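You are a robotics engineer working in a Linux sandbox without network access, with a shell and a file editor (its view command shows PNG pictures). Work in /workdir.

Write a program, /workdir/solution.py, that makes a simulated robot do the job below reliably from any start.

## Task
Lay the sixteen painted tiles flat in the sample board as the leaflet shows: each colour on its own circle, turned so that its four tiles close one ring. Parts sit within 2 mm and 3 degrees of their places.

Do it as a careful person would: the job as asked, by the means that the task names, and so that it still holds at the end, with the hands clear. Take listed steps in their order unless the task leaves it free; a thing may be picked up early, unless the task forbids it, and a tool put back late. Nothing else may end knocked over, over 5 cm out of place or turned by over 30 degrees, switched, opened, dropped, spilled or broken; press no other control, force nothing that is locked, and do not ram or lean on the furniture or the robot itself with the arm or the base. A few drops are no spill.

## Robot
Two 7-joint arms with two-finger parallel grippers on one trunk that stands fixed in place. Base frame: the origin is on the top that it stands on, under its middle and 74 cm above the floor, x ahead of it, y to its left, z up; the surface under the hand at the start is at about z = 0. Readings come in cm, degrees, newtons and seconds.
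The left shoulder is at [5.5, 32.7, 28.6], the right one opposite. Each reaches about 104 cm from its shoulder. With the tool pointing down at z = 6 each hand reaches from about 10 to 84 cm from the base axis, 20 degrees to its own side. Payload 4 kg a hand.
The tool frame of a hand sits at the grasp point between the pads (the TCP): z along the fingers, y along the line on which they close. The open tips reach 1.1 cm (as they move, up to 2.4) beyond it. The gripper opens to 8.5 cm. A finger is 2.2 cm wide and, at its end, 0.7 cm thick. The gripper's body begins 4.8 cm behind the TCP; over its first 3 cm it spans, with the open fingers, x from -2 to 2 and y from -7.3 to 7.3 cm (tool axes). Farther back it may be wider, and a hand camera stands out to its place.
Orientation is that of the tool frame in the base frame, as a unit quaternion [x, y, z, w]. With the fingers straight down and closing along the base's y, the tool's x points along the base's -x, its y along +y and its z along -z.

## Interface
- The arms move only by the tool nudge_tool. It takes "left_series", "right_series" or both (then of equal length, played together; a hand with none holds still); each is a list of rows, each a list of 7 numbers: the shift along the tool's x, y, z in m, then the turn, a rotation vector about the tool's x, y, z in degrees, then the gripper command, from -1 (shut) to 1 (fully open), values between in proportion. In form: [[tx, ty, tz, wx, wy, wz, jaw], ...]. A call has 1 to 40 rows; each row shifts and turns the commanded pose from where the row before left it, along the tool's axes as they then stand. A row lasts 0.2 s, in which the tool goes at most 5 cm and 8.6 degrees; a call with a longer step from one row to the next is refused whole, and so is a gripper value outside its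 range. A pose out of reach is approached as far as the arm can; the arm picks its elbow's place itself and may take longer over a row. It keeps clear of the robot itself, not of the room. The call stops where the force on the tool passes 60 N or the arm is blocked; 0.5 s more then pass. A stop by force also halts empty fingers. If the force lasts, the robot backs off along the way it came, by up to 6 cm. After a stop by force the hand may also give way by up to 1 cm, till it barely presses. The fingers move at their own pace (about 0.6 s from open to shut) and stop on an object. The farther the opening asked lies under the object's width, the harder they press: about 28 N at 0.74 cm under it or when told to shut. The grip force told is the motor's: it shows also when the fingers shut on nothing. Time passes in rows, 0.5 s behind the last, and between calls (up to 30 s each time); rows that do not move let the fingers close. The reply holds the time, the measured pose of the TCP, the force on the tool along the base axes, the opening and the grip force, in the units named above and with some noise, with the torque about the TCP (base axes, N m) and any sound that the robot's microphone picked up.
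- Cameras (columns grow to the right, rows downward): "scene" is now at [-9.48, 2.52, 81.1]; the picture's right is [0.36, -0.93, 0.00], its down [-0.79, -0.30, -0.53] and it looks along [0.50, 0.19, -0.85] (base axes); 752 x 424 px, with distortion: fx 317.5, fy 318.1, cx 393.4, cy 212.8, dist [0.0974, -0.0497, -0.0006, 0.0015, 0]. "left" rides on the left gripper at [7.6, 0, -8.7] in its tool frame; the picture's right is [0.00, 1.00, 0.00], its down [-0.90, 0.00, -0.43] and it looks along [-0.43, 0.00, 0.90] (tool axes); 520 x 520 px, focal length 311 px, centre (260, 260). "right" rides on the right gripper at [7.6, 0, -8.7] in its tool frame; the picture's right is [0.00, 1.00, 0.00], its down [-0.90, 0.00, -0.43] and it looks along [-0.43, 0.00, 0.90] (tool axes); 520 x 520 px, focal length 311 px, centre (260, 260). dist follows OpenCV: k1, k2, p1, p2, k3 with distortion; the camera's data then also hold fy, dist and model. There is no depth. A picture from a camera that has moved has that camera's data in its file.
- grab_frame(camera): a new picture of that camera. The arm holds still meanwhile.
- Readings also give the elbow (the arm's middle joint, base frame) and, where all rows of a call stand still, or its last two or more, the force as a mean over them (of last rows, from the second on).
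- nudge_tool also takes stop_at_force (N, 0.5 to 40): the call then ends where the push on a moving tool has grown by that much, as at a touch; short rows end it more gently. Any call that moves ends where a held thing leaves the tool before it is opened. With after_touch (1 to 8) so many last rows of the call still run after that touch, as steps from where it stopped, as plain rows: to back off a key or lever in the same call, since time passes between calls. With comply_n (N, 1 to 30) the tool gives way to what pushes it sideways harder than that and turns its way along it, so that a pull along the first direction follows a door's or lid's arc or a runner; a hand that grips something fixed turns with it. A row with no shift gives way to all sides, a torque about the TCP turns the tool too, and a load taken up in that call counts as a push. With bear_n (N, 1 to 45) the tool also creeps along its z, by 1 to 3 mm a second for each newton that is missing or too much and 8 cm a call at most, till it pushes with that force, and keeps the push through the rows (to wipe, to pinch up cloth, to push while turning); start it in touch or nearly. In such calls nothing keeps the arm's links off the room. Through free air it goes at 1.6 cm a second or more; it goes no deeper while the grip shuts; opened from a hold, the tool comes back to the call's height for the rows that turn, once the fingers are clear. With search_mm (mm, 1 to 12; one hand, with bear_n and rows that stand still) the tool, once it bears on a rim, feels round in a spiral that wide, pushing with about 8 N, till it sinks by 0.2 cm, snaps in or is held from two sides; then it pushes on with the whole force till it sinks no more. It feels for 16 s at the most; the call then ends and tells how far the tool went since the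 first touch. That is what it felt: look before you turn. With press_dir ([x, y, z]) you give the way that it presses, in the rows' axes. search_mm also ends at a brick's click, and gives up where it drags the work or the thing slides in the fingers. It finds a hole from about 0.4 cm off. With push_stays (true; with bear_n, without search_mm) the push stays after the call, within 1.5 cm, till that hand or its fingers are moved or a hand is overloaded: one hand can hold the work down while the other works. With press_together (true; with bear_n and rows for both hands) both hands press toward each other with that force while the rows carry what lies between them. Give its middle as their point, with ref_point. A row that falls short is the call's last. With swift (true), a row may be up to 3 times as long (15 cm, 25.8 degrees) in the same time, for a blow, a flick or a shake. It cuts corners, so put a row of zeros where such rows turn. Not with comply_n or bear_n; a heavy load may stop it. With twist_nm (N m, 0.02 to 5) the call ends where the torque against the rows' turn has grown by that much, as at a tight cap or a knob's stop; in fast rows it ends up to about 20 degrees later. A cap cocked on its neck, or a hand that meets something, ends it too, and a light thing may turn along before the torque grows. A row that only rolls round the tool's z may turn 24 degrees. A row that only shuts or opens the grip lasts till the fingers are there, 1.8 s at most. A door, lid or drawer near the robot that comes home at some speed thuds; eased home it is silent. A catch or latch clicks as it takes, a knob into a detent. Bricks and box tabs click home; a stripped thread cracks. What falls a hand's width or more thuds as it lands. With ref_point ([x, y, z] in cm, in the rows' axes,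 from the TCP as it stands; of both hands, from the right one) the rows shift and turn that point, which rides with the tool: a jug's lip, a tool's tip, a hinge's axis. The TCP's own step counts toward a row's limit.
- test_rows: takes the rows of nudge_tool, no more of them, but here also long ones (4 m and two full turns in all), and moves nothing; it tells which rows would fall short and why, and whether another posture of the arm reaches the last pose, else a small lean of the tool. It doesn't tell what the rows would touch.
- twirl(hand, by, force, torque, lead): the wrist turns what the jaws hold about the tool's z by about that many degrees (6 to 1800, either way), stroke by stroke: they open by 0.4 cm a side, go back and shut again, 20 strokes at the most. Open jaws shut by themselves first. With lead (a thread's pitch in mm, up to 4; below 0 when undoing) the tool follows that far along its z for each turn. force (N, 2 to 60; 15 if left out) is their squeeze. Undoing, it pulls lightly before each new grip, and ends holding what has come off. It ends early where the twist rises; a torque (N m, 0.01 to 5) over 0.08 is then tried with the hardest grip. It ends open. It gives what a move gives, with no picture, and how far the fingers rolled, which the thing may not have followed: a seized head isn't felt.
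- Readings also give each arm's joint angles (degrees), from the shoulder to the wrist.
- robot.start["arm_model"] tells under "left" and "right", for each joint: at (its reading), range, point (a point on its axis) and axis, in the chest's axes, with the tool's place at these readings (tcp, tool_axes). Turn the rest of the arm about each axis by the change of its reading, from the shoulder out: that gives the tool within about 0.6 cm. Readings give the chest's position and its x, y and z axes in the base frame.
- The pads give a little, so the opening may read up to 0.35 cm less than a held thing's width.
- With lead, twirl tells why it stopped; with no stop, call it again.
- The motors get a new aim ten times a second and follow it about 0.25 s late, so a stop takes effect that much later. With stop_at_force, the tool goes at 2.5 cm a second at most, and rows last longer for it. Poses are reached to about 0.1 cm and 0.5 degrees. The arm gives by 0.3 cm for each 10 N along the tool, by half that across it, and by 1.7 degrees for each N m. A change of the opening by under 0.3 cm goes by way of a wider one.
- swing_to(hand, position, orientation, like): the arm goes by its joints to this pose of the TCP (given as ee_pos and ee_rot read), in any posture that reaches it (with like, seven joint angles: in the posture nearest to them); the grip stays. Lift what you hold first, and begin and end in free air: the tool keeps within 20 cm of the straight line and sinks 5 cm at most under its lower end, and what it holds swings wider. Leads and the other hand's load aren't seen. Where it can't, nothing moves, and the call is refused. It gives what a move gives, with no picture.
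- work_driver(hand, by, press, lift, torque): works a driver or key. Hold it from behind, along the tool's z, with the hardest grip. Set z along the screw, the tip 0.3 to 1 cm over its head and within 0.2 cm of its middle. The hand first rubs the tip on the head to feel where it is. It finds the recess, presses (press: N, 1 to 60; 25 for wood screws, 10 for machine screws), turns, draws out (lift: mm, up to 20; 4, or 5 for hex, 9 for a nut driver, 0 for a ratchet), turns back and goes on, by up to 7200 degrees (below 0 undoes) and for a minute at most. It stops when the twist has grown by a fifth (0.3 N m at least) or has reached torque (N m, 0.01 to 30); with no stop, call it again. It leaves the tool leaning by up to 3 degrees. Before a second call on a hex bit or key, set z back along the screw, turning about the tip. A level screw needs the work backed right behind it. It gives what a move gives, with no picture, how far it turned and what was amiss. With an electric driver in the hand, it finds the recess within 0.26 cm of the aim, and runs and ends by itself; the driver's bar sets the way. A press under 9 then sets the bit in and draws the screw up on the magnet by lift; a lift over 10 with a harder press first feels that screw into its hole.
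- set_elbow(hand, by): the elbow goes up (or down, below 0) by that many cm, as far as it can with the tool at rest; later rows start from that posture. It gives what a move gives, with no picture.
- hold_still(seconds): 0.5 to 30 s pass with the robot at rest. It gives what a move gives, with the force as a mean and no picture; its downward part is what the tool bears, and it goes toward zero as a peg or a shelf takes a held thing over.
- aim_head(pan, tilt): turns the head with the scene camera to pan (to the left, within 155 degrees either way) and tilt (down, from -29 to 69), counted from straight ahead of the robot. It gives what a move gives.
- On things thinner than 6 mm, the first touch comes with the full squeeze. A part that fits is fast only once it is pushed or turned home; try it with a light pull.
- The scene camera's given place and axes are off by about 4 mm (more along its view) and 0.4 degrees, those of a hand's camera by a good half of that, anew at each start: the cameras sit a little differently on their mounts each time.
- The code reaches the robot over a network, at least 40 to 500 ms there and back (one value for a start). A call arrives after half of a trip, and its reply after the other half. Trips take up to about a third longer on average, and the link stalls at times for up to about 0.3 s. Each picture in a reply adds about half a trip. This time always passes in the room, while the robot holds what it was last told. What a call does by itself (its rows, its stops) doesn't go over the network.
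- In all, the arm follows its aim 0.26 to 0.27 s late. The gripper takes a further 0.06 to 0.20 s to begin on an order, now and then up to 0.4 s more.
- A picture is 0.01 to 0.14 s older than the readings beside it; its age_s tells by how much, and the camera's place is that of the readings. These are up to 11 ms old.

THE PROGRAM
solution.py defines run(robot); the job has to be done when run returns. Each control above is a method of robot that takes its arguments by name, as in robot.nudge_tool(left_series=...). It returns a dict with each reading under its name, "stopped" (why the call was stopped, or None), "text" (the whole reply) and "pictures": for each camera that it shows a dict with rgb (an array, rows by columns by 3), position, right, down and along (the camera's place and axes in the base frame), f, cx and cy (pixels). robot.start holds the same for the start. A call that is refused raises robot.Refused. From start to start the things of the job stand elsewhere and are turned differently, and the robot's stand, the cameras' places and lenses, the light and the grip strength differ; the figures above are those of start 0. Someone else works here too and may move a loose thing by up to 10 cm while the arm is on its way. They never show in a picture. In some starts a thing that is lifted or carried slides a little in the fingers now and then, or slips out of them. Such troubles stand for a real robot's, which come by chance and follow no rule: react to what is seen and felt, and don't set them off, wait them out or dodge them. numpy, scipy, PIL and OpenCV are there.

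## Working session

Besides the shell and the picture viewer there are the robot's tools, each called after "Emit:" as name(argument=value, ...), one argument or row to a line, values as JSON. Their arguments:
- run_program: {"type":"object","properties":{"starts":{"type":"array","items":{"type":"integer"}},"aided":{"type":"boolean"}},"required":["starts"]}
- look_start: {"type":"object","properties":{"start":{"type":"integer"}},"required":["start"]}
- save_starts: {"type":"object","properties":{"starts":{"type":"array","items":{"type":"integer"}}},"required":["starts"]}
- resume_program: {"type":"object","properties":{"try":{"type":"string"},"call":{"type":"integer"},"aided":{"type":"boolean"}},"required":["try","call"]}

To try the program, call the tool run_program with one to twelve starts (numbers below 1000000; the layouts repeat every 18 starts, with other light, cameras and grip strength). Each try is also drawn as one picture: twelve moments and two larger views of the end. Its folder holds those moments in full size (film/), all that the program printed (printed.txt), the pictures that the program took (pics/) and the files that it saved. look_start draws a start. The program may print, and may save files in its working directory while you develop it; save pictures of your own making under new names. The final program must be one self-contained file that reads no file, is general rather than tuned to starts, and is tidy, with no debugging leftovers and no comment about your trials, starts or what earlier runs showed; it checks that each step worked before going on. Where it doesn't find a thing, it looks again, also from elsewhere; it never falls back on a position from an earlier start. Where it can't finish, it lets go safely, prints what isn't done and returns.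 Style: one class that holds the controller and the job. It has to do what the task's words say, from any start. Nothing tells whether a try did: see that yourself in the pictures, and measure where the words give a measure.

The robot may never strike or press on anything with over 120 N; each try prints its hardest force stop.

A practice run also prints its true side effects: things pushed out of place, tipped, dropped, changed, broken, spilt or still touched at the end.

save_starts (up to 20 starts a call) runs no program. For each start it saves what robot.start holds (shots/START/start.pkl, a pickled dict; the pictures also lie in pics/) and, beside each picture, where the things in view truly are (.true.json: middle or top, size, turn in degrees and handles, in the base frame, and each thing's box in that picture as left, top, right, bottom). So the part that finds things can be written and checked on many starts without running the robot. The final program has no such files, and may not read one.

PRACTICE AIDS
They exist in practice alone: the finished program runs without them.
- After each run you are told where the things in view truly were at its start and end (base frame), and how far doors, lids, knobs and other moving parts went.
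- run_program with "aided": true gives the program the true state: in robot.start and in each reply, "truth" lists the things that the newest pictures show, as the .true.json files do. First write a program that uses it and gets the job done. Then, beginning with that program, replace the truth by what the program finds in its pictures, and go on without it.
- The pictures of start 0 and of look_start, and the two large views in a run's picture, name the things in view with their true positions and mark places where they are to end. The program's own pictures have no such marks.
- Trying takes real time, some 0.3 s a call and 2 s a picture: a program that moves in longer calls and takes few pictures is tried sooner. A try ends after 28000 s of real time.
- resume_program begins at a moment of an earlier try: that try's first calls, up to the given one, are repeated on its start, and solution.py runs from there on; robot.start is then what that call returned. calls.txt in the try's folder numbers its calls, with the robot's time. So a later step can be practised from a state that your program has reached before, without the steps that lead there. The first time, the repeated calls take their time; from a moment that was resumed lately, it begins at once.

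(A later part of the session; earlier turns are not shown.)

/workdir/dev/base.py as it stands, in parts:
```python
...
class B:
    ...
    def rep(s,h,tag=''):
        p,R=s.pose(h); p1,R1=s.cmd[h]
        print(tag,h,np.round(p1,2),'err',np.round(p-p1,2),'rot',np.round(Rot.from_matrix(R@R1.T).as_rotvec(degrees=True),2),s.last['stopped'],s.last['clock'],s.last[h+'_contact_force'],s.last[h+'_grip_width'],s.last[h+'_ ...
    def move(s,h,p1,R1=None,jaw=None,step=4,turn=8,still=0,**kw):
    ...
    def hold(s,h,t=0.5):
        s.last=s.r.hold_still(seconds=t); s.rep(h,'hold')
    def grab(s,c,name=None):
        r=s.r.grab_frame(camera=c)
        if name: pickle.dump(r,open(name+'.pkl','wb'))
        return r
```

View /tmp/a.png

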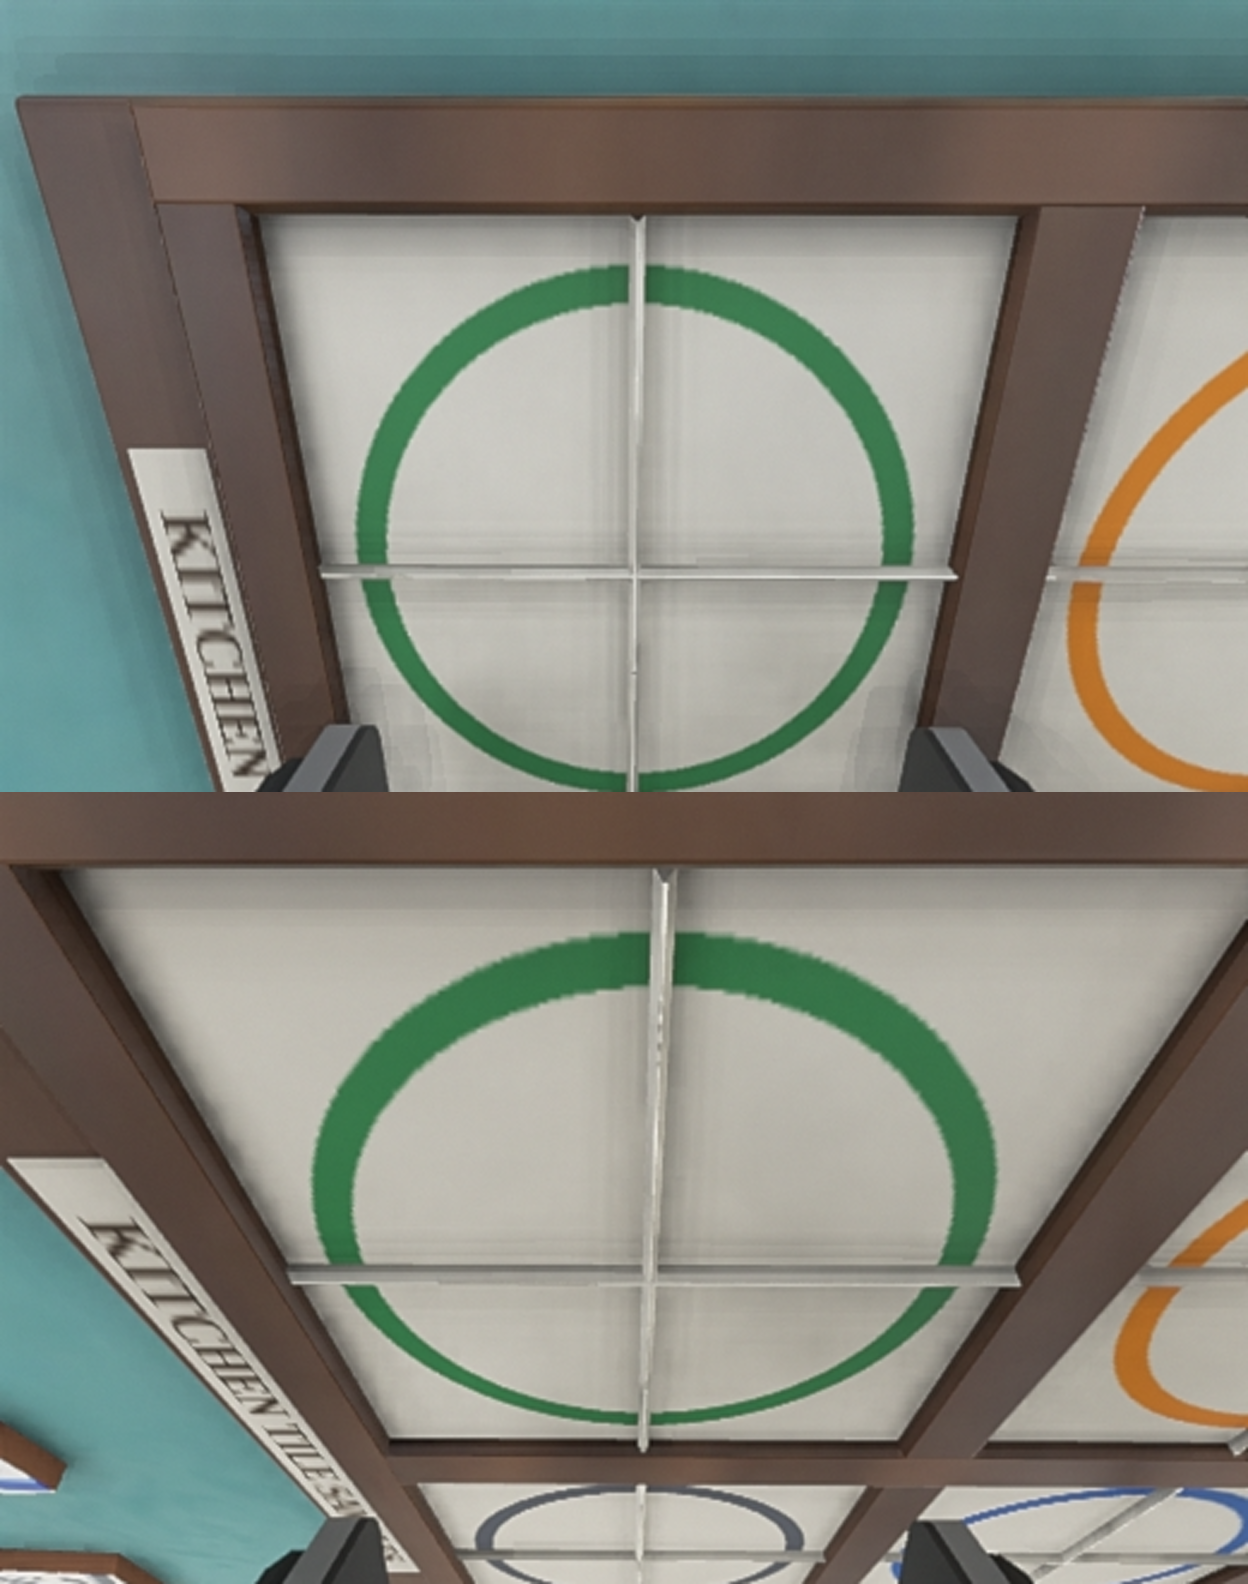

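```bash
cd /workdir; cat > dev/geo.py <<'E'
import numpy as np, cv2, json, glob
from scipy.spatial.transform import Rotation as Rot
from scipy.optimize import least_squares
from scipy.ndimage import map_coordinates
np.set_printoptions(suppress=True,linewidth=200,precision=3)
def load(p):
    d=json.load(open(p+'.json')); d['rgb']=cv2.imread(p+'.png')[:,:,::-1].copy(); return d
def cam(d,c=np.zeros(7)):
    R=np.array([d['right'],d['down'],d['along']]).T
    u,_,v=np.linalg.svd(R); R=u@v
    return np.array(d['position'])+R@c[:3], R@Rot.from_rotvec(c[3:6],degrees=True).as_matrix(), d['f']+c[6]
def proj(C,P):
    q=(P-C[0])@C[1]; return q[...,:2]/q[...,2:]*C[2]+259.5
def back(C,uv,z):
    r=np.concatenate([(uv-259.5)/C[2],np.ones(uv.shape[:-1]+(1,))],-1)@C[1].T
    return C[0]+r*((z-C[0][2])/r[...,2:])
def samp(im,uv):
    return cv2.remap(im,uv[...,0].astype(np.float32),uv[...,1].astype(np.float32),cv2.INTER_CUBIC)
def Rz(a): return Rot.from_euler('z',a,degrees=True).as_matrix()
E
cat > /tmp/b.py <<'E'
import sys; sys.path.insert(0,'/workdir/dev')
from geo import *
ps=[load(p[:-4]) for p in sorted(glob.glob('/workdir/runs/004_start0/pics/0*_right.png'))[1:]]
x=np.r_[np.zeros(7),46,2.5,0,5.95,3.9,4.35,1.8]
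ang=np.radians([a for a in range(0,360,3) if 8<a%90<82])
def rings(x,rad):
    out=[]
    for sx in(-1,1):
        for sy in(-1,1):
            out.append(np.c_[sx*x[10]+rad*np.cos(ang),sy*x[10]+rad*np.sin(ang),0*ang+x[13]])
    return np.vstack(out)@Rz(x[9]).T+[x[7],x[8],0]
for it,w in enumerate((0.6,0.4,0.2,0.15,0.15)):
    obs=[]
    for d in ps:
        C=cam(d,x); im=d['rgb'].astype(np.float32).min(2)
        for k,sg in((11,-1),(12,1)):
            t=np.linspace(-w,w,41)
            P=np.stack([rings(x,x[k]+ti) for ti in t],1); uv=proj(C,P)
            v=samp(im,uv); g=sg*np.gradient(v,axis=1); i=g[:,2:-2].argmax(1)+2; r=np.arange(len(i))
            off=0.5*(g[r,i-1]-g[r,i+1])/(g[r,i-1]-2*g[r,i]+g[r,i+1]-1e-6)
            e=uv[r,i]+(uv[r,i+1]-uv[r,i])*off[:,None]
            ok=(e>4).all(1)&(e<515).all(1)&((e[:,1]<295)|((abs(e[:,0]-260)<100)&(e[:,1]<460)))&(g[r,i]>0.5)
            obs.append((d,k,e[ok],np.repeat([[-1,-1],[-1,1],[1,-1],[1,1]],len(ang),0)[ok]))
    def res(x):
        o=[]
        for d,k,e,s in obs:
            C=cam(d,x); Pw=back(C,e,x[13]); P=(Pw-[x[7],x[8],0])@Rz(x[9])
            o.append((np.hypot(*(P[:,:2]-s*x[10]).T)-x[k])*C[2]/np.linalg.norm(Pw-C[0],axis=1))
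        return o
    r=least_squares(lambda x:np.concatenate(res(x)),x,loss='soft_l1',f_scale=0.3); x=r.x
    print(x,np.median(abs(r.fun)))
print([round(float(np.median(abs(o))),2) for o in res(x)])
np.save('/tmp/x.npy',x)
# rectified views
for n,(i,z) in enumerate(((7,1.8),(7,2.2))):
    g=np.stack(np.meshgrid(np.arange(-13.5,1.5,0.0125),np.arange(-15,1.5,0.0125),indexing='ij'),-1)
    P=np.dstack([g,np.full(g.shape[:2],z)])@Rz(x[9]).T+[x[7],x[8],0]
    im=samp(ps[i]['rgb'],proj(cam(ps[i],x),P))
    cv2.imwrite(f'/tmp/r{n}.png',im[:,:,::-1])
E
python3 /tmp/b.py
```

```text
[-0.296  0.189 -0.226  0.055 -0.167 -0.259 -0.286 45.992  2.521 -0.039  5.995  4.12   4.597  1.853] 0.17100213554192856
[-0.285  0.181 -0.234  0.037 -0.202 -0.25  -0.078 45.993  2.523 -0.067  5.997  4.121  4.599  1.848] 0.15348434945394132
[-0.283  0.18  -0.233  0.034 -0.207 -0.244 -0.107 45.993  2.524 -0.074  5.997  4.121  4.599  1.848] 0.18064106283933415
[-0.283  0.181 -0.232  0.038 -0.204 -0.253 -0.082 45.993  2.523 -0.064  5.996  4.121  4.599  1.848] 0.18126970345219137
[-0.283  0.181 -0.232  0.036 -0.205 -0.251 -0.105 45.993  2.524 -0.069  5.997  4.121  4.599  1.847] 0.17968868011186084
[0.12, 0.14, 0.26, 0.26, 0.16, 0.13, 0.13, 0.14, 0.18, 0.19, 0.15, 0.14, 0.23, 0.25, 0.15, 0.18, 0.33, 0.34, 0.27, 0.28]
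```

```bash
cd /workdir; cat > /tmp/c.py <<'E'
import sys; sys.path.insert(0,'/workdir/dev')
from geo import *
from PIL import Image, ImageDraw
ps=[load(p[:-4]) for p in sorted(glob.glob('/workdir/runs/004_start0/pics/0*_right.png'))[1:]]
x=np.load('/tmp/x.npy')
# profiles across walls: for each view, x-profile along board y at several x, at z=1.85
W=1400; rows=[]
def strip(d,axis,at,rng,z):
    t=np.linspace(rng[0],rng[1],W//4); s=np.linspace(at-0.8,at+0.8,30)
    g=np.stack(np.meshgrid(s,t,indexing='ij'),-1)
    if axis==0: g=g[...,::-1]
    P=np.dstack([g,np.full(g.shape[:2],z)])@Rz(x[9]).T+[x[7],x[8],0]
    C=cam(d,x); cb=(C[0]-[x[7],x[8],0])@Rz(x[9])
    im=samp(d['rgb'],proj(C,P)); return im,cb
for i in (7,8,9):
  for axis in (0,1):
    for z in (1.85,2.2):
        parts=[]
        for rng in ((-13,-11),(-7,-5),(-1,1),(-15,-13)):
            im,cb=strip(ps[i],axis,-10.0 if rng[0]!=-7 else -8,rng,z); im=im.copy()
            for k in range(0,21): im[:(10 if k%5==0 else 4),min(int(round(k*(W//4-1)/20)),W//4-1)]=(255,0,0)
            parts.append(im)
        row=np.hstack(parts); lab=np.zeros((14,W,3),np.uint8)
        cv2.putText(lab,f'view {i} axis {axis} z {z} cam {np.round(cb,1)}   [-13,-11] [-7,-5] [-1,1] [-15,-13]',(2,11),0,0.45,(255,255,255))
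        rows+= [lab,row]
cv2.imwrite('/tmp/a.png',cv2.resize((255*(np.vstack(rows)/255)**0.7).astype(np.uint8)[:,:,::-1],None,fx=1,fy=1.8,interpolation=cv2.INTER_NEAREST))
E
python3 /tmp/c.py
```

```text
(no output)
```

View /tmp/a.png

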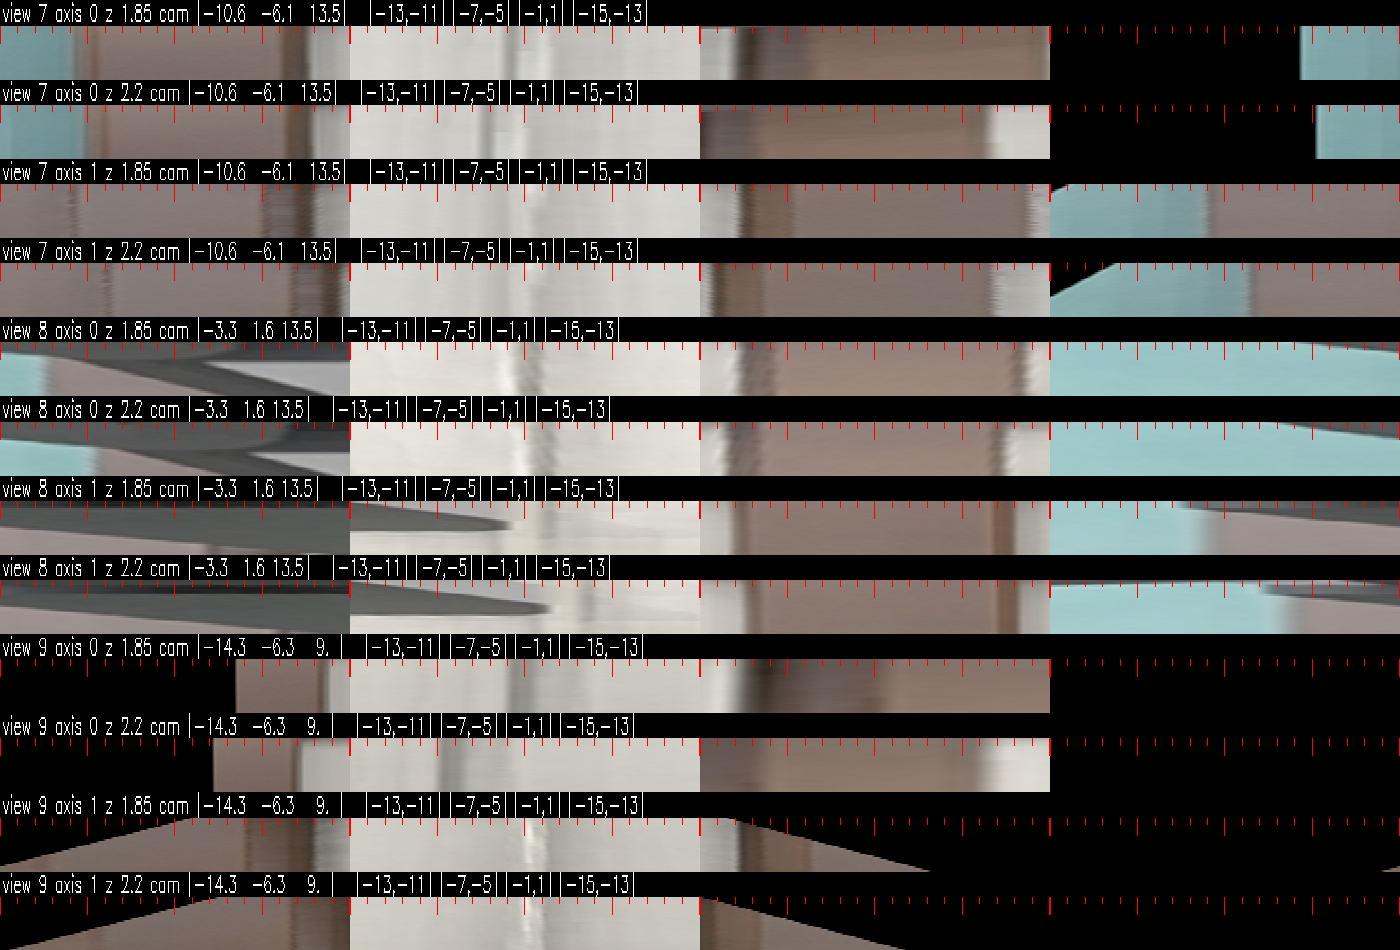

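```bash
cd /workdir; cat > /tmp/d.py <<'E'
import sys,re,pickle; sys.path.insert(0,'/workdir/dev')
from geo import *
st=pickle.load(open('/workdir/shots/0/start.pkl','rb'))
m=st['arm_model']['right']; at=np.array(m['at']); pt=np.array(m['point'])+[0,0,28.6]; ax=np.array(m['axis']); ax/=np.linalg.norm(ax,axis=1)[:,None]
def fk(q):
    R=np.eye(3); t=np.zeros(3); P=[];A=[]
    for i in range(7):
        P.append(R@pt[i]+t); A.append(R@ax[i])
        Ri=Rot.from_rotvec(ax[i]*(q[i]-at[i]),degrees=True).as_matrix()
        t=t+R@(pt[i]-Ri@pt[i]); R=R@Ri
    return R@(np.array(m['tcp'])+[0,0,28.6])+t,R@np.array(m['tool_axes']).T,np.array(P),np.array(A)
print(fk(np.zeros(7)))
m2=st['arm_model']['left']
DOWN=np.diag([-1,1,-1.]); 
def Ry(a): return Rot.from_euler('y',a,degrees=True).as_matrix()
Q=[[-9.9,17.4,-45.4,85.5,12.4,82.3,144.1]]
for l in open('/workdir/runs/004_start0/printed.txt'):
    if l.startswith('move right'): Q.append(eval(l[l.rindex('['):]))
Q=np.array(Q)
def sim(q,q1,W,k=0,q0=None):
    p0,R0,_,_=fk(q); p1,R1,_,_=fk(q1); rv=Rot.from_matrix(R0.T@R1).as_rotvec(); n=20
    q=q.copy()
    for i in range(1,n+1):
        pd=p0+(p1-p0)*i/n; Rd=R0@Rot.from_rotvec(rv*i/n).as_matrix()
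        for it in range(2):
            p,R,P,A=fk(q); J=np.r_[np.cross(A,p-P).T,A.T]
            e=np.r_[pd-p,Rot.from_matrix(Rd@R.T).as_rotvec()]
            q+=np.degrees(W*np.linalg.pinv(J*W)@e if False else W*(np.linalg.pinv(J*W)@e))
    return q
for i in list(range(14))+[25,26,27,28,29,30,31,32,33,34,35,36,37,38,39,40,41]:
    s=sim(Q[i],Q[i+1],np.ones(7)); print(i,Q[i+1],np.round(s-Q[i+1],1))
E
python3 /tmp/d.py
cat > /tmp/e.py <<'E'
import sys; sys.path.insert(0,'/workdir/dev')
from geo import *
out=[]
def tile(d,cx,cy,yaw):
    g=np.stack(np.meshgrid(np.arange(-3,3,0.015),np.arange(3,-3,-0.015)),-1)
    P=np.dstack([g,np.full(g.shape[:2],0.9)])@Rz(yaw).T+[cx,cy,0]
    return samp(d['rgb'],proj(cam(d),P))
a=load('/workdir/runs/003_start2/pics/018_right'); b=load('/workdir/runs/003_start2/pics/014_right'); c=load('/workdir/runs/003_start2/pics/021_right')
out=[tile(a,21.1,-5.3,24),tile(a,29.9,-5.2,-52),tile(a,39.7,-6.7,-66),tile(a,22,-15.1,-83)]
cv2.imwrite('/tmp/a.png',np.hstack(out)[:,:,::-1])
E
python3 /tmp/e.py
```

```text
(array([  6.002, -32.871, 133.069]), array([[-1.,  0.,  0.],
       [-0., -1.,  0.],
       [ 0.,  0.,  1.]]), array([[  6.   , -33.   ,  15.77 ],
       [  6.002, -33.538,  28.6  ],
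       [  5.996, -34.177,  49.643],
       [  5.998, -33.544,  70.684],
       [  6.004, -32.903,  91.528],
       [  6.007, -32.883, 102.119],
       [  6.006, -32.867, 118.859]]), array([[ 0.,  0.,  1.],
       [-0.,  1.,  0.],
       [-0., -0., -1.],
       [-0.,  1., -0.],
       [-0., -0., -1.],
       [-0.,  1., -0.],
       [-0., -0., -1.]]))
0 [ 18.5  49.3 -40.4  62.7  18.   86.3 127.1] [ 0.1 -0.1  0.3  0.  -0.2 -0.   0.1]
1 [ 16.6  47.7 -39.3  73.2  21.2  75.  125.8] [ 0. -0.  0.  0. -0. -0.  0.]
2 [ 17.5  38.7 -27.1  85.    7.8  58.2  76.9] [ 0.2 -0.1  0.3  0.  -0.2 -0.   0.2]
3 [31.4 31.  -8.5 95.   0.8 45.  21.1] [ 0.3 -0.   0.5  0.  -0.4 -0.   0.3]
4 [ 53.9  31.8  15.8  93.7  -2.3  47.8 -39.5] [-0.7 -0.1 -1.1 -0.   0.8 -0.  -0.7]
5 [ 31.7  36.7 -12.7  84.    8.6  60.   43.7] [ 0.5 -0.1  0.8  0.  -0.5 -0.1  0.4]
6 [ 19.3  40.8 -35.1  83.4  24.7  63.4 121.3] [-0.4  0.2 -0.7 -0.   0.5  0.2 -0.4]
7 [  7.9  51.5 -62.8  82.7  46.4  73.9 175.3] [ 3.7 -4.9 10.7  0.2 -8.6 -4.9  6. ]
8 [  9.4  57.4 -58.   87.5  52.   64.9 171.3] [-0.1  0.1 -0.2 -0.   0.2  0.1 -0.1]
9 [ 13.8  49.3 -40.5  99.2  41.9  47.6 105.8] [-0.1  0.1 -0.3 -0.   0.2  0.1 -0.2]
10 [ 27.1  43.2 -17.7  99.7  19.   40.   34.9] [ 0.1 -0.   0.1  0.  -0.1 -0.   0.1]
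11 [ 59.7  38.6   4.  124.7  97.1  26.5  29.7] [-0.9  0.  -1.2 -0.  -0.   0.7  0.2]
12 [ 15.4  46.4 -37.2  98.7  36.5  47.6 110.4] [ 1.9 -1.1  3.4  0.1 -3.2 -1.3  2.6]
13 [ 15.4  46.4 -37.2  98.7  36.5  47.5 110.4] [-0.  0. -0. -0.  0.  0. -0.]
25 [ 19.3  48.4 -36.4  95.9  36.7  48.2 108. ] [-0.  0. -0. -0.  0.  0. -0.]
26 [ 19.6  49.4 -35.8  96.   37.4  47.2 107.6] [ 0. -0.  0.  0. -0. -0.  0.]
27 [ 18.2  47.6 -37.4  96.1  36.2  48.8 109. ] [ 0.  -0.   0.1  0.  -0.1 -0.   0.1]
28 [ 16.7  44.6 -37.3 103.3  36.9  44.7 107. ] [ 0. -0.  0.  0. -0. -0.  0.]
29 [ 17.1  45.3 -36.5 103.8  37.7  43.4 106.3] [-0.  0. -0. -0.  0.  0. -0.]
30 [ 17.4  45.8 -36.1 104.1  38.2  42.7 105.9] [ 0. -0.  0.  0. -0. -0.  0.]
31 [ 17.4  44.4 -37.1 103.3  37.1  45.1 106.3] [ 0.  -0.   0.1  0.  -0.1 -0.   0. ]
32 [ 21.3  52.  -37.2  85.2  35.9  55.1 111.3] [ 0.  -0.   0.1  0.  -0.1 -0.   0.1]
33 [ 21.4  52.6 -36.8  85.7  36.3  54.1 111. ] [-0.  0. -0. -0.  0.  0. -0.]
34 [ 21.7  53.3 -36.4  85.6  36.7  53.5 110.7] [ 0. -0.  0.  0. -0. -0.  0.]
35 [ 20.7  52.  -37.4  85.6  35.7  54.6 111.2] [ 0.  -0.   0.1  0.  -0.1 -0.   0. ]
36 [ 14.1  30.1 -34.8 135.7  42.7  24.7  94.5] [ 0.3 -0.1  0.4  0.  -0.4 -0.2  0.5]
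37 [ 21.4  33.9 -25.3 137.4  51.   17.6  87.2] [ 0.1 -0.   0.2  0.  -0.2 -0.1  0.2]
38 [ 23.   34.6 -23.2 137.6  52.7  16.1  85.7] [ 0.  -0.   0.1  0.  -0.1 -0.   0.1]
39 [ 12.9  30.  -35.8 135.8  43.2  25.3  95. ] [ 0.2 -0.1  0.3  0.  -0.3 -0.1  0.3]
40 [ 13.2  30.2 -35.7 135.6  43.1  25.6  94.8] [-0.  0. -0. -0.  0.  0. -0.]
41 [ 20.6  34.1 -26.2 137.2  51.7  18.5  87.1] [ 0.1 -0.   0.2  0.  -0.2 -0.1  0.2]
```

View /tmp/a.png

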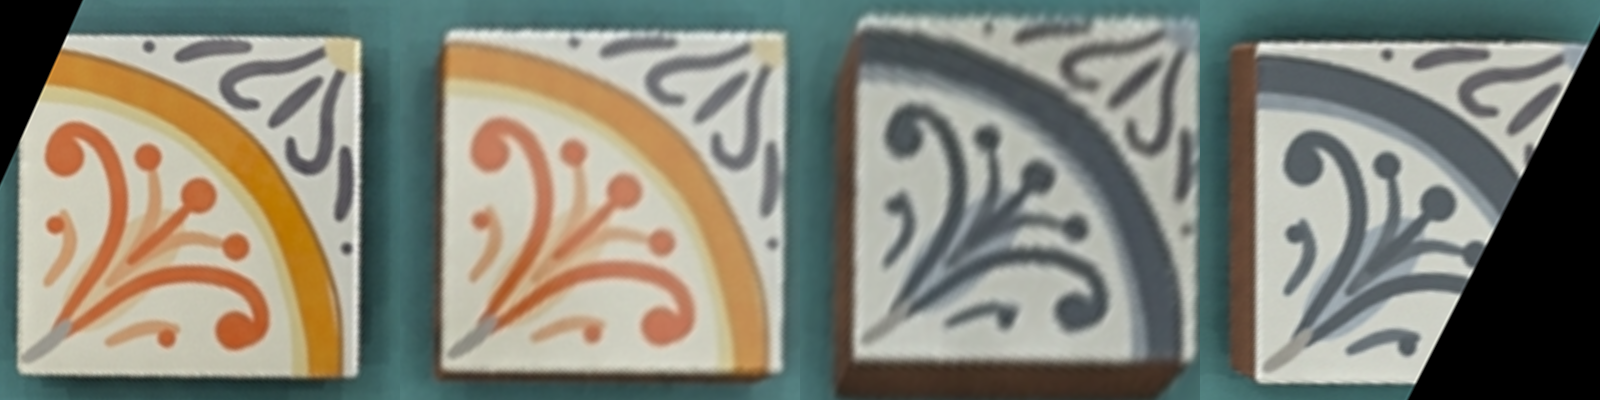

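```bash
cd /workdir; cat dev/base.py > solution.py; cat >> solution.py <<'E'
def run(robot):
    b=B(robot); h='right'
    def swing(h,p,R,**kw):
        t0=b.last['clock']
        b.last=robot.swing_to(hand=h,position=[float(v) for v in p],orientation=[float(v) for v in Rot.from_matrix(R).as_quat()],**kw)
        b.cmd[h]=(np.array(p,float),R); b.rep(h,'swing %.1f'%(b.last['clock']-t0))
    for (x,y) in ((27.2,-3.3),(36.9,-20.6),(21.2,11.8),(59.8,-25.1)):
        for yaw in (0,-50):
            R=Rz(yaw)@DOWN
            p=np.array([x,y,0])-R[:,0]*6.0
            b.move(h,[p[0],p[1],9],R); b.move(h,[p[0],p[1],4.0],R,still=2); b.grab(h); b.move(h,[p[0],p[1],9],R)
    b.move(h,[35,-5,20],DOWN)
    swing(h,[25,-5,14],Ry(70)@DOWN); b.grab(h)
    print(b.last['text'])
    swing(h,[22,10,16],Rz(30)@Ry(60)@DOWN); b.grab(h)
    swing(h,[20,-14,16],Rz(-35)@Ry(50)@DOWN); b.grab(h)
    swing(h,[30,-8,35],Ry(100)@DOWN); b.grab(h)
    swing(h,[45,-10,20],DOWN,like=[40,40,0,90,0,50,120]); 
    b.move(h,[45,-10,15],DOWN,still=2)
    swing(h,[45,-5,15],DOWN,like=[40,40,0,90,0,50,120]); 
    b.move('left',[37,33,45],DOWN)
    swing('left',[35,25,45],Rz(90)@Ry(70)@DOWN); b.grab('left')
    swing('left',[30,33,85],Ry(-30)@DOWN,like=[0,0,0,45,0,100,-90]); 
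    for pan,tilt in ((0,60),(0,0),(60,10),(-60,10),(0,-29),(90,40),(150,30)):
        robot.aim_head(pan=pan,tilt=tilt); b.grab('scene')
E
```

```text
(no output)
```

Emit:
run_program(
  starts=[0],
)

```text
start 0: the program crashed; ended at 61 s after 36 calls; force stops 0; side effects: none; picture: runs/005_start0/film.png
truly, at the start (base frame, cm): sample board middle [46.0, 1.7, 1.1], turned 0.0 degrees; orange tile middle [76.1, -9.0, 0.5], turned 9.0 degrees; orange tile middle [27.2, -3.3, 0.5], turned 52.0 degrees; orange tile middle [15.7, 21.3, 0.5], turned -149.0 degrees; orange tile middle [77.8, 16.7, 0.5], turned -78.0 degrees; blue tile middle [10.5, 9.8, 0.5], turned -58.0 degrees; blue tile middle [36.9, -20.6, 0.5], turned 115.0 degrees; blue tile middle [7.1, -24.2, 0.5], turned 177.0 degrees; blue tile middle [47.9, -21.9, 0.5], turned -89.0 degrees; green tile middle [72.5, 4.1, 0.5], turned 98.0 degrees; green tile middle [21.2, 11.8, 0.5], turned -12.0 degrees; green tile middle [13.8, -2.0, 0.5], turned -71.0 degrees; green tile middle [76.2, -21.4, 0.5], turned 135.0 degrees; grey tile middle [59.8, -25.1, 0.5], turned -6.0 degrees; grey tile middle [86.2, 3.0, 0.5], turned -29.0 degrees; grey tile middle [66.9, 12.6, 0.5], turned -59.0 degrees
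truly, at the end (base frame, cm): sample board middle [46.0, 1.7, 1.1], turned 0.0 degrees; orange tile middle [27.2, -3.3, 0.5], turned 52.0 degrees; orange tile middle [15.7, 21.3, 0.5], turned -149.0 degrees; orange tile middle [77.8, 16.7, 0.5], turned -78.0 degrees; blue tile middle [10.5, 9.8, 0.5], turned -58.0 degrees; blue tile middle [36.9, -20.6, 0.5], turned 115.0 degrees; blue tile middle [7.1, -24.2, 0.5], turned 177.0 degrees; blue tile middle [47.9, -21.9, 0.5], turned -89.0 degrees; green tile middle [72.5, 4.1, 0.5], turned 98.0 degrees; green tile middle [21.2, 11.8, 0.5], turned -12.0 degrees; green tile middle [13.8, -2.0, 0.5], turned -71.0 degrees; green tile middle [76.2, -21.4, 0.5], turned 135.0 degrees; grey tile middle [59.8, -25.1, 0.5], turned -6.0 degrees; grey tile middle [86.2, 3.0, 0.5], turned -29.0 degrees; grey tile middle [66.9, 12.6, 0.5], turned -59.0 degrees; grey tile middle [20.0, -14.9, 0.5], turned 154.0 degrees
, -36.5, 67.3, 32.8, 66.2, 152.3]
move right [ 63.66 -29.7    9.  ] err [-0.04  0.11 -0.1 ] rot [-0.1   0.05  0.1 ] None 49.1 [0.4, -0.6, 0.2] 8.52 0.1 [-9.6, 50.9, -25.5, 73.9, 22.8, 60.1, 111.1]
move right [ 63.66 -29.7    4.  ] err [-0.06  0.1  -0.18] rot [-0.1   0.05  0.31] None 50.9 [-0.1, -0.5, 0.2] 8.52 0.0 [-9.1, 55.0, -24.2, 75.9, 24.6, 54.2, 109.9]
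move right [ 63.66 -29.7    9.  ] err [ 0.05  0.04 -0.03] rot [-0.15 -0.06  0.2 ] None 53.0 [0.5, 0.1, 0.0] 8.52 0.1 [-9.8, 51.0, -25.8, 73.7, 23.0, 60.3, 111.2]
move right [35. -5. 20.] err [-0.18  0.02  0.1 ] rot [-0.11 -0.11  0.11] None 56.1 [-0.3, -0.3, 1.5] 8.52 0.1 [11.4, 26.3, -46.2, 102.8, 21.8, 60.2, 114.4]
swing 3.0 right [25. -5. 14.] err [ 0.01  0.02 -0.03] rot [0.   0.05 0.  ] None 59.1 [-0.2, -0.4, 0.3] 8.52 0.0 [10.0, 67.9, -38.5, 81.2, -8.7, 94.4, 136.9]
clock: 59.1
left_ee_pos: [37.37, 33.51, 24.44]
left_ee_rot: [0.001, 1.0, 0.0, 0.001]
left_contact_force: [0.3, 0.3, -0.2]
left_ft_torque: [-0.02, 0.0, -0.02]
left_grip_width: 8.5
left_gripper_force: 0.0
left_joint angles: [-117.9, -31.0, -84.2, 112.1, -32.3, 74.1, -135.5]
left_elbow: [15.36, 12.93, 64.2]
right_ee_pos: [25.01, -4.98, 13.97]
right_ee_rot: [0.0, 0.819, 0.0, -0.574]
right_contact_force: [-0.2, -0.4, 0.3]
right_ft_torque: [0.02, -0.02, -0.03]
right_grip_width: 8.52
right_gripper_force: 0.0
right_joint angles: [10.0, 67.9, -38.5, 81.2, -8.7, 94.4, 136.9]
right_elbow: [44.28, -26.75, 44.99]
chest position: [0.0, -0.01, 28.6]
chest axes: [[1.0, 0.0, 0.0], [0.0, 1.0, 0.0], [0.0, 0.0, 1.0]]
head pan, tilt: [21.1, 57.8]
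Traceback (most recent call last):
  File "solution.py", line 57, in run
    swing(h,[22,10,16],Rz(30)@Ry(60)@DOWN); b.grab(h)
    ~~~~~^^^^^^^^^^^^^^^^^^^^^^^^^^^^^^^^^
  File "solution.py", line 47, in swing
    b.last=robot.swing_to(hand=h,position=[float(v) for v in p],orientation=[float(v) for v in Rot.from_matrix(R).as_quat()],**kw)
           ~~~~~~~~~~~~~~^^^^^^^^^^^^^^^^^^^^^^^^^^^^^^^^^^^^^^^^^^^^^^^^^^^^^^^^^^^^^^^^^^^^^^^^^^^^^^^^^^^^^^^^^^^^^^^^^^^^^^^^^
Refused: it found no way there; nothing moved
```

```bash
cd /workdir/runs/005*; grep -v '^move' printed.txt | cut -c1-200; tail -8 printed.txt; ls pics/*.png | tr '\n' ' '
```

```text
swing 3.0 right [25. -5. 14.] err [ 0.01  0.02 -0.03] rot [0.   0.05 0.  ] None 59.1 [-0.2, -0.4, 0.3] 8.52 0.0 [10.0, 67.9, -38.5, 81.2, -8.7, 94.4, 136.9]
clock: 59.1
left_ee_pos: [37.37, 33.51, 24.44]
left_ee_rot: [0.001, 1.0, 0.0, 0.001]
left_contact_force: [0.3, 0.3, -0.2]
left_ft_torque: [-0.02, 0.0, -0.02]
left_grip_width: 8.5
left_gripper_force: 0.0
left_joint angles: [-117.9, -31.0, -84.2, 112.1, -32.3, 74.1, -135.5]
left_elbow: [15.36, 12.93, 64.2]
right_ee_pos: [25.01, -4.98, 13.97]
right_ee_rot: [0.0, 0.819, 0.0, -0.574]
right_contact_force: [-0.2, -0.4, 0.3]
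right_ft_torque: [0.02, -0.02, -0.03]
right_grip_width: 8.52
right_gripper_force: 0.0
right_joint angles: [10.0, 67.9, -38.5, 81.2, -8.7, 94.4, 136.9]
right_elbow: [44.28, -26.75, 44.99]
chest position: [0.0, -0.01, 28.6]
chest axes: [[1.0, 0.0, 0.0], [0.0, 1.0, 0.0], [0.0, 0.0, 1.0]]
head pan, tilt: [21.1, 57.8]
Traceback (most recent call last):
  File "solution.py", line 57, in run
    swing(h,[22,10,16],Rz(30)@Ry(60)@DOWN); b.grab(h)
    ~~~~~^^^^^^^^^^^^^^^^^^^^^^^^^^^^^^^^^
  File "solution.py", line 47, in swing
    b.last=robot.swing_to(hand=h,position=[float(v) for v in p],orientation=[float(v) for v in Rot.from_matrix(R).as_quat()],**kw)
           ~~~~~~~~~~~~~~^^^^^^^^^^^^^^^^^^^^^^^^^^^^^^^^^^^^^^^^^^^^^^^^^^^^^^^^^^^^^^^^^^^^^^^^^^^^^^^^^^^^^^^^^^^^^^^^^^^^^^^^^
Refused: it found no way there; nothing moved
    b.last=robot.swing_to(hand=h,position=[float(v) for v in p],orientation=[float(v) for v in Rot.from_matrix(R).as_quat()],**kw)
           ~~~~~~~~~~~~~~^^^^^^^^^^^^^^^^^^^^^^^^^^^^^^^^^^^^^^^^^^^^^^^^^^^^^^^^^^^^^^^^^^^^^^^^^^^^^^^^^^^^^^^^^^^^^^^^^^^^^^^^^
    return self._answer()
           ~~~~~~~~~~~~^^
Refused: it found no way there; nothing moved
pics/000_left.png pics/000_right.png pics/000_scene.png pics/003_right.png pics/008_right.png pics/013_right.png pics/018_right.png pics/023_right.png pics/029_right.png pics/034_right.png pics/039_right.png pics/044_right.png 
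```

```bash
cd /workdir; cat dev/base.py > solution.py; cat >> solution.py <<'E'
def run(robot):
    b=B(robot); h='right'
    def swing(h,p,R,**kw):
        t0=b.last['clock']
        try: b.last=robot.swing_to(hand=h,position=[float(v) for v in p],orientation=[float(v) for v in Rot.from_matrix(R).as_quat()],**kw)
        except robot.Refused as e: print('refused',p,e); return
        b.cmd[h]=(np.array(p,float),R); b.rep(h,'swing %.1f'%(b.last['clock']-t0))
    swing(h,[18,4,12],Rz(20)@Ry(35)@DOWN); b.grab(h)
    swing(h,[14,-12,14],Rz(-70)@Ry(40)@DOWN); b.grab(h)
    swing(h,[22,-4,35],Rz(-20)@Ry(85)@DOWN); b.grab(h)
    swing(h,[12,-10,35],Rz(-80)@Ry(40)@DOWN); b.grab(h)
    swing(h,[45,-10,20],DOWN,like=[40,40,0,90,0,50,120]); 
    b.move(h,[45,-10,15],DOWN,still=2)
    swing(h,[45,-5,15],DOWN,like=[40,40,0,90,0,50,120]); 
    for p in ([45,-5,14],[45.1,-5,14],[45.1,-5.1,14],[45.1,-5.1,13.5],[45.05,-5.1,13.5],[50,0,7],[50,0,5]):
        swing(h,p,DOWN,like=b.last['right_joint angles'])
    b.hold(h,1)
    b.move(h,[50,0,4.5],DOWN,still=2)
    b.move(h,[50,0,6],DOWN,still=2)
    swing(h,[50,-12,30],Rz(0)@DOWN,like=b.last['right_joint angles'])
    b.move('left',[37,33,45],DOWN)
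    swing('left',[45,15,45],Rz(90)@Ry(70)@DOWN); b.grab('left')
    swing(h,[50,-12,30],Rz(-90)@DOWN,like=b.last['right_joint angles']); b.grab('left')
    swing('left',[40,33,75],Ry(-40)@DOWN,like=[0,0,0,45,0,95,-90]); 
    for pan,tilt in ((0,60),(0,0),(60,10),(-60,10),(0,-29),(90,40),(150,30)):
        robot.aim_head(pan=pan,tilt=tilt); b.grab('scene')
E
```

```text
(no output)
```

Emit:
run_program(
  starts=[0],
)

```text
start 0: the program ran to its end; ended at 80 s after 42 calls; force stops 0; side effects: none; picture: runs/006_start0/film.png
truly, at the start (base frame, cm): sample board middle [46.0, 1.7, 1.1], turned 0.0 degrees; orange tile middle [76.1, -9.0, 0.5], turned 9.0 degrees; orange tile middle [27.2, -3.3, 0.5], turned 52.0 degrees; orange tile middle [15.7, 21.3, 0.5], turned -149.0 degrees; orange tile middle [77.8, 16.7, 0.5], turned -78.0 degrees; blue tile middle [10.5, 9.8, 0.5], turned -58.0 degrees; blue tile middle [36.9, -20.6, 0.5], turned 115.0 degrees; blue tile middle [7.1, -24.2, 0.5], turned 177.0 degrees; blue tile middle [47.9, -21.9, 0.5], turned -89.0 degrees; green tile middle [72.5, 4.1, 0.5], turned 98.0 degrees; green tile middle [21.2, 11.8, 0.5], turned -12.0 degrees; green tile middle [13.8, -2.0, 0.5], turned -71.0 degrees; green tile middle [76.2, -21.4, 0.5], turned 135.0 degrees; grey tile middle [59.8, -25.1, 0.5], turned -6.0 degrees; grey tile middle [86.2, 3.0, 0.5], turned -29.0 degrees; grey tile middle [66.9, 12.6, 0.5], turned -59.0 degrees
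truly, at the end (base frame, cm): sample board middle [46.0, 1.7, 1.1], turned 0.0 degrees; orange tile middle [76.1, -9.0, 0.5], turned 9.0 degrees; orange tile middle [27.2, -3.3, 0.5], turned 52.0 degrees; orange tile middle [15.7, 21.3, 0.5], turned -149.0 degrees; orange tile middle [77.8, 16.7, 0.5], turned -78.0 degrees; blue tile middle [10.5, 9.8, 0.5], turned -58.0 degrees; blue tile middle [36.9, -20.6, 0.5], turned 115.0 degrees; blue tile middle [7.1, -24.2, 0.5], turned 177.0 degrees; blue tile middle [47.9, -21.9, 0.5], turned -89.0 degrees; green tile middle [72.5, 4.1, 0.5], turned 98.0 degrees; green tile middle [21.2, 11.8, 0.5], turned -12.0 degrees; green tile middle [13.8, -2.0, 0.5], turned -71.0 degrees; green tile middle [76.2, -21.4, 0.5], turned 135.0 degrees; grey tile middle [59.8, -25.1, 0.5], turned -6.0 degrees; grey tile middle [86.2, 3.0, 0.5], turned -29.0 degrees; grey tile middle [66.9, 12.6, 0.5], turned -59.0 degrees
 -13.4, 93.0, 8.8, 55.0, 137.0]
swing 1.3 right [45. -5. 14.] err [0.   0.03 0.02] rot [0.23 0.11 0.23] None 22.7 [0.1, -0.1, 0.3] 8.52 0.0 [26.8, 33.9, -13.4, 93.7, 9.0, 53.4, 136.8]
swing 1.2 right [45.1 -5.  14. ] err [-0.03  0.07 -0.01] rot [0.23 0.   0.23] None 23.9 [-0.6, -0.7, 0.2] 8.52 0.1 [26.7, 34.0, -13.4, 93.5, 9.1, 53.4, 136.9]
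swing 1.2 right [45.1 -5.1 14. ] err [ 0.02  0.04 -0.02] rot [0.23 0.   0.23] None 25.1 [-0.9, -0.3, -0.1] 8.52 0.0 [26.6, 34.0, -13.4, 93.6, 9.1, 53.4, 137.0]
swing 1.3 right [45.1 -5.1 13.5] err [-0.05  0.01 -0.05] rot [0.23 0.   0.23] None 26.4 [-1.3, -0.2, -1.1] 8.52 0.1 [26.7, 34.3, -13.4, 94.1, 9.2, 52.6, 136.8]
swing 1.2 right [45.05 -5.1  13.5 ] err [ 0.01  0.02 -0.04] rot [0.23 0.   0.23] None 27.6 [-0.5, 0.0, 0.6] 8.52 0.1 [26.7, 34.3, -13.4, 94.1, 9.2, 52.6, 136.8]
swing 1.7 right [50.  0.  7.] err [-0.01  0.02 -0.06] rot [0.11 0.11 0.23] None 29.3 [0.0, 0.1, -0.9] 8.52 0.0 [30.9, 47.2, -10.3, 82.0, 9.4, 51.8, 136.4]
swing 1.3 right [50.  0.  5.] err [0.02 0.01 0.  ] rot [0.11 0.11 0.23] None 30.6 [0.1, 0.5, -0.5] 8.52 0.0 [30.0, 49.0, -11.7, 82.7, 11.5, 49.4, 134.8]
hold right [50.  0.  5.] err [0.01 0.02 0.01] rot [0.23 0.   0.23] None 32.6 [-0.2, 0.4, -0.3] 8.52 0.0 [30.1, 49.0, -11.7, 82.8, 11.4, 49.4, 134.9]
move right [50.   0.   4.5] err [0.01 0.01 0.  ] rot [0.23 0.   0.23] None 34.2 [-0.2, 0.0, -0.2] 8.52 0.0 [30.1, 49.4, -11.7, 83.0, 11.6, 48.7, 134.7]
move right [50.  0.  6.] err [-0.07  0.03 -0.05] rot [0.23 0.   0.23] None 35.8 [0.2, -1.3, -0.1] 8.52 0.0 [29.9, 48.1, -12.1, 82.5, 11.5, 50.5, 134.8]
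swing 2.7 right [ 50. -12.  30.] err [-0.05 -0.01  0.07] rot [ 0.23  0.   -0.34] None 38.5 [-0.3, 0.5, 0.1] 8.52 0.1 [14.4, 26.2, -17.6, 75.0, 7.6, 79.9, 148.1]
move left [37. 33. 45.] err [-0.29  0.02 -0.04] rot [ 0.11 -0.23  0.  ] None 40.6 [0.3, 0.2, 0.1] 8.5 0.0 [-111.2, -23.3, -71.5, 79.4, -23.1, 106.8, -145.9]
swing 6.2 left [45. 15. 45.] err [-5.44 12.89  1.07] rot [-11.08 122.66 120.45] stopped (left hand): the arm was blocked (forearm on something outside); the commanded pose is now the measured one 46.8 [-1.0, 0.1, 0.6] 8.5 0.1 [-93.4, -7.1, -69.1, 84.7, -30.3, 96.3, -67.2]
swing 5.4 right [ 50. -12.  30.] err [ 0.   -0.05  0.02] rot [ 0.08 -0.08  0.16] None 52.2 [-1.2, -0.4, 0.9] 8.52 0.0 [47.6, 27.1, 36.5, 76.5, -16.0, 81.3, 78.4]
swing 7.1 left [40. 33. 75.] err [ 0.02 -0.02  0.04] rot [-0.15  0.23  0.07] None 59.3 [-0.6, 0.4, 0.3] 8.5 0.1 [-122.2, -5.6, -87.1, 24.7, -29.6, 116.5, -169.5]
```

```bash
cd /workdir/runs/006*; cut -c1-200 printed.txt; ls pics/*.png | tr '\n' ' '; python3 -c "
import cv2,glob,numpy as np
a=[cv2.imread(p) for p in sorted(glob.glob('pics/*_right.png'))[1:]+sorted(glob.glob('pics/*_left.png'))[1:]]
cv2.imwrite('/tmp/a.png',np.vstack([np.hstack(a[:3]),np.hstack(a[3:6])]))
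a=[cv2.resize(cv2.imread(p),None,fx=0.7,fy=0.7) for p in sorted(glob.glob('pics/*_scene.png'))[1:]]
a=a+[a[0]*0]*2
cv2.imwrite('/tmp/b.png',np.vstack([np.hstack(a[:3]),np.hstack(a[3:6]),np.hstack(a[6:9])]))
"
```

```text
swing 2.8 right [18.  4. 12.] err [ 0.   -0.03 -0.01] rot [-0.02  0.1  -0.07] None 2.8 [0.5, -0.1, -0.6] 8.52 0.2 [29.7, 54.2, -48.2, 89.0, 11.0, 73.8, 123.3]
refused [14, -12, 14] it found no way there; nothing moved
swing 5.0 right [22. -4. 35.] err [0.01 0.   0.01] rot [-0.03 -0.09 -0.12] None 7.8 [-0.8, 0.0, 0.2] 8.52 0.1 [-11.9, 58.5, -62.7, 95.5, -27.1, 89.4, 116.1]
swing 5.9 right [ 12. -10.  35.] err [-0.01 -0.01 -0.02] rot [ 0.01 -0.02  0.01] None 13.7 [-0.2, 0.2, -0.3] 8.52 0.2 [3.4, -29.9, -6.6, 131.3, -43.8, 82.1, 98.7]
swing 4.5 right [ 45. -10.  20.] err [ 0.03  0.02 -0.04] rot [0.23 0.11 0.34] None 18.2 [0.7, 0.7, 0.6] 8.52 0.0 [18.3, 26.7, -17.5, 94.0, 8.7, 60.6, 141.9]
move right [ 45. -10.  15.] err [-0.01 -0.05 -0.03] rot [0.23 0.   0.23] None 20.0 [-0.6, -0.1, -0.4] 8.52 0.1 [19.9, 30.3, -15.1, 98.6, 9.4, 52.3, 141.4]
swing 1.4 right [45. -5. 15.] err [-0.03  0.04 -0.01] rot [0.11 0.11 0.23] None 21.4 [-0.8, -0.3, -0.4] 8.52 0.1 [26.8, 33.1, -13.4, 93.0, 8.8, 55.0, 137.0]
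swing 1.3 right [45. -5. 14.] err [0.   0.03 0.02] rot [0.23 0.11 0.23] None 22.7 [0.1, -0.1, 0.3] 8.52 0.0 [26.8, 33.9, -13.4, 93.7, 9.0, 53.4, 136.8]
swing 1.2 right [45.1 -5.  14. ] err [-0.03  0.07 -0.01] rot [0.23 0.   0.23] None 23.9 [-0.6, -0.7, 0.2] 8.52 0.1 [26.7, 34.0, -13.4, 93.5, 9.1, 53.4, 136.9]
swing 1.2 right [45.1 -5.1 14. ] err [ 0.02  0.04 -0.02] rot [0.23 0.   0.23] None 25.1 [-0.9, -0.3, -0.1] 8.52 0.0 [26.6, 34.0, -13.4, 93.6, 9.1, 53.4, 137.0]
swing 1.3 right [45.1 -5.1 13.5] err [-0.05  0.01 -0.05] rot [0.23 0.   0.23] None 26.4 [-1.3, -0.2, -1.1] 8.52 0.1 [26.7, 34.3, -13.4, 94.1, 9.2, 52.6, 136.8]
swing 1.2 right [45.05 -5.1  13.5 ] err [ 0.01  0.02 -0.04] rot [0.23 0.   0.23] None 27.6 [-0.5, 0.0, 0.6] 8.52 0.1 [26.7, 34.3, -13.4, 94.1, 9.2, 52.6, 136.8]
swing 1.7 right [50.  0.  7.] err [-0.01  0.02 -0.06] rot [0.11 0.11 0.23] None 29.3 [0.0, 0.1, -0.9] 8.52 0.0 [30.9, 47.2, -10.3, 82.0, 9.4, 51.8, 136.4]
swing 1.3 right [50.  0.  5.] err [0.02 0.01 0.  ] rot [0.11 0.11 0.23] None 30.6 [0.1, 0.5, -0.5] 8.52 0.0 [30.0, 49.0, -11.7, 82.7, 11.5, 49.4, 134.8]
hold right [50.  0.  5.] err [0.01 0.02 0.01] rot [0.23 0.   0.23] None 32.6 [-0.2, 0.4, -0.3] 8.52 0.0 [30.1, 49.0, -11.7, 82.8, 11.4, 49.4, 134.9]
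move right [50.   0.   4.5] err [0.01 0.01 0.  ] rot [0.23 0.   0.23] None 34.2 [-0.2, 0.0, -0.2] 8.52 0.0 [30.1, 49.4, -11.7, 83.0, 11.6, 48.7, 134.7]
move right [50.  0.  6.] err [-0.07  0.03 -0.05] rot [0.23 0.   0.23] None 35.8 [0.2, -1.3, -0.1] 8.52 0.0 [29.9, 48.1, -12.1, 82.5, 11.5, 50.5, 134.8]
swing 2.7 right [ 50. -12.  30.] err [-0.05 -0.01  0.07] rot [ 0.23  0.   -0.34] None 38.5 [-0.3, 0.5, 0.1] 8.52 0.1 [14.4, 26.2, -17.6, 75.0, 7.6, 79.9, 148.1]
move left [37. 33. 45.] err [-0.29  0.02 -0.04] rot [ 0.11 -0.23  0.  ] None 40.6 [0.3, 0.2, 0.1] 8.5 0.0 [-111.2, -23.3, -71.5, 79.4, -23.1, 106.8, -145.9]
swing 6.2 left [45. 15. 45.] err [-5.44 12.89  1.07] rot [-11.08 122.66 120.45] stopped (left hand): the arm was blocked (forearm on something outside); the commanded pose is now the measured one 46.8
swing 5.4 right [ 50. -12.  30.] err [ 0.   -0.05  0.02] rot [ 0.08 -0.08  0.16] None 52.2 [-1.2, -0.4, 0.9] 8.52 0.0 [47.6, 27.1, 36.5, 76.5, -16.0, 81.3, 78.4]
swing 7.1 left [40. 33. 75.] err [ 0.02 -0.02  0.04] rot [-0.15  0.23  0.07] None 59.3 [-0.6, 0.4, 0.3] 8.5 0.1 [-122.2, -5.6, -87.1, 24.7, -29.6, 116.5, -169.5]
pics/000_left.png pics/000_right.png pics/000_scene.png pics/002_right.png pics/004_right.png pics/007_right.png pics/010_right.png pics/032_left.png pics/035_left.png pics/039_scene.png pics/041_scene.png pics/043_scene.png pics/045_scene.png pics/047_scene.png pics/049_scene.png pics/051_scene.png 
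```

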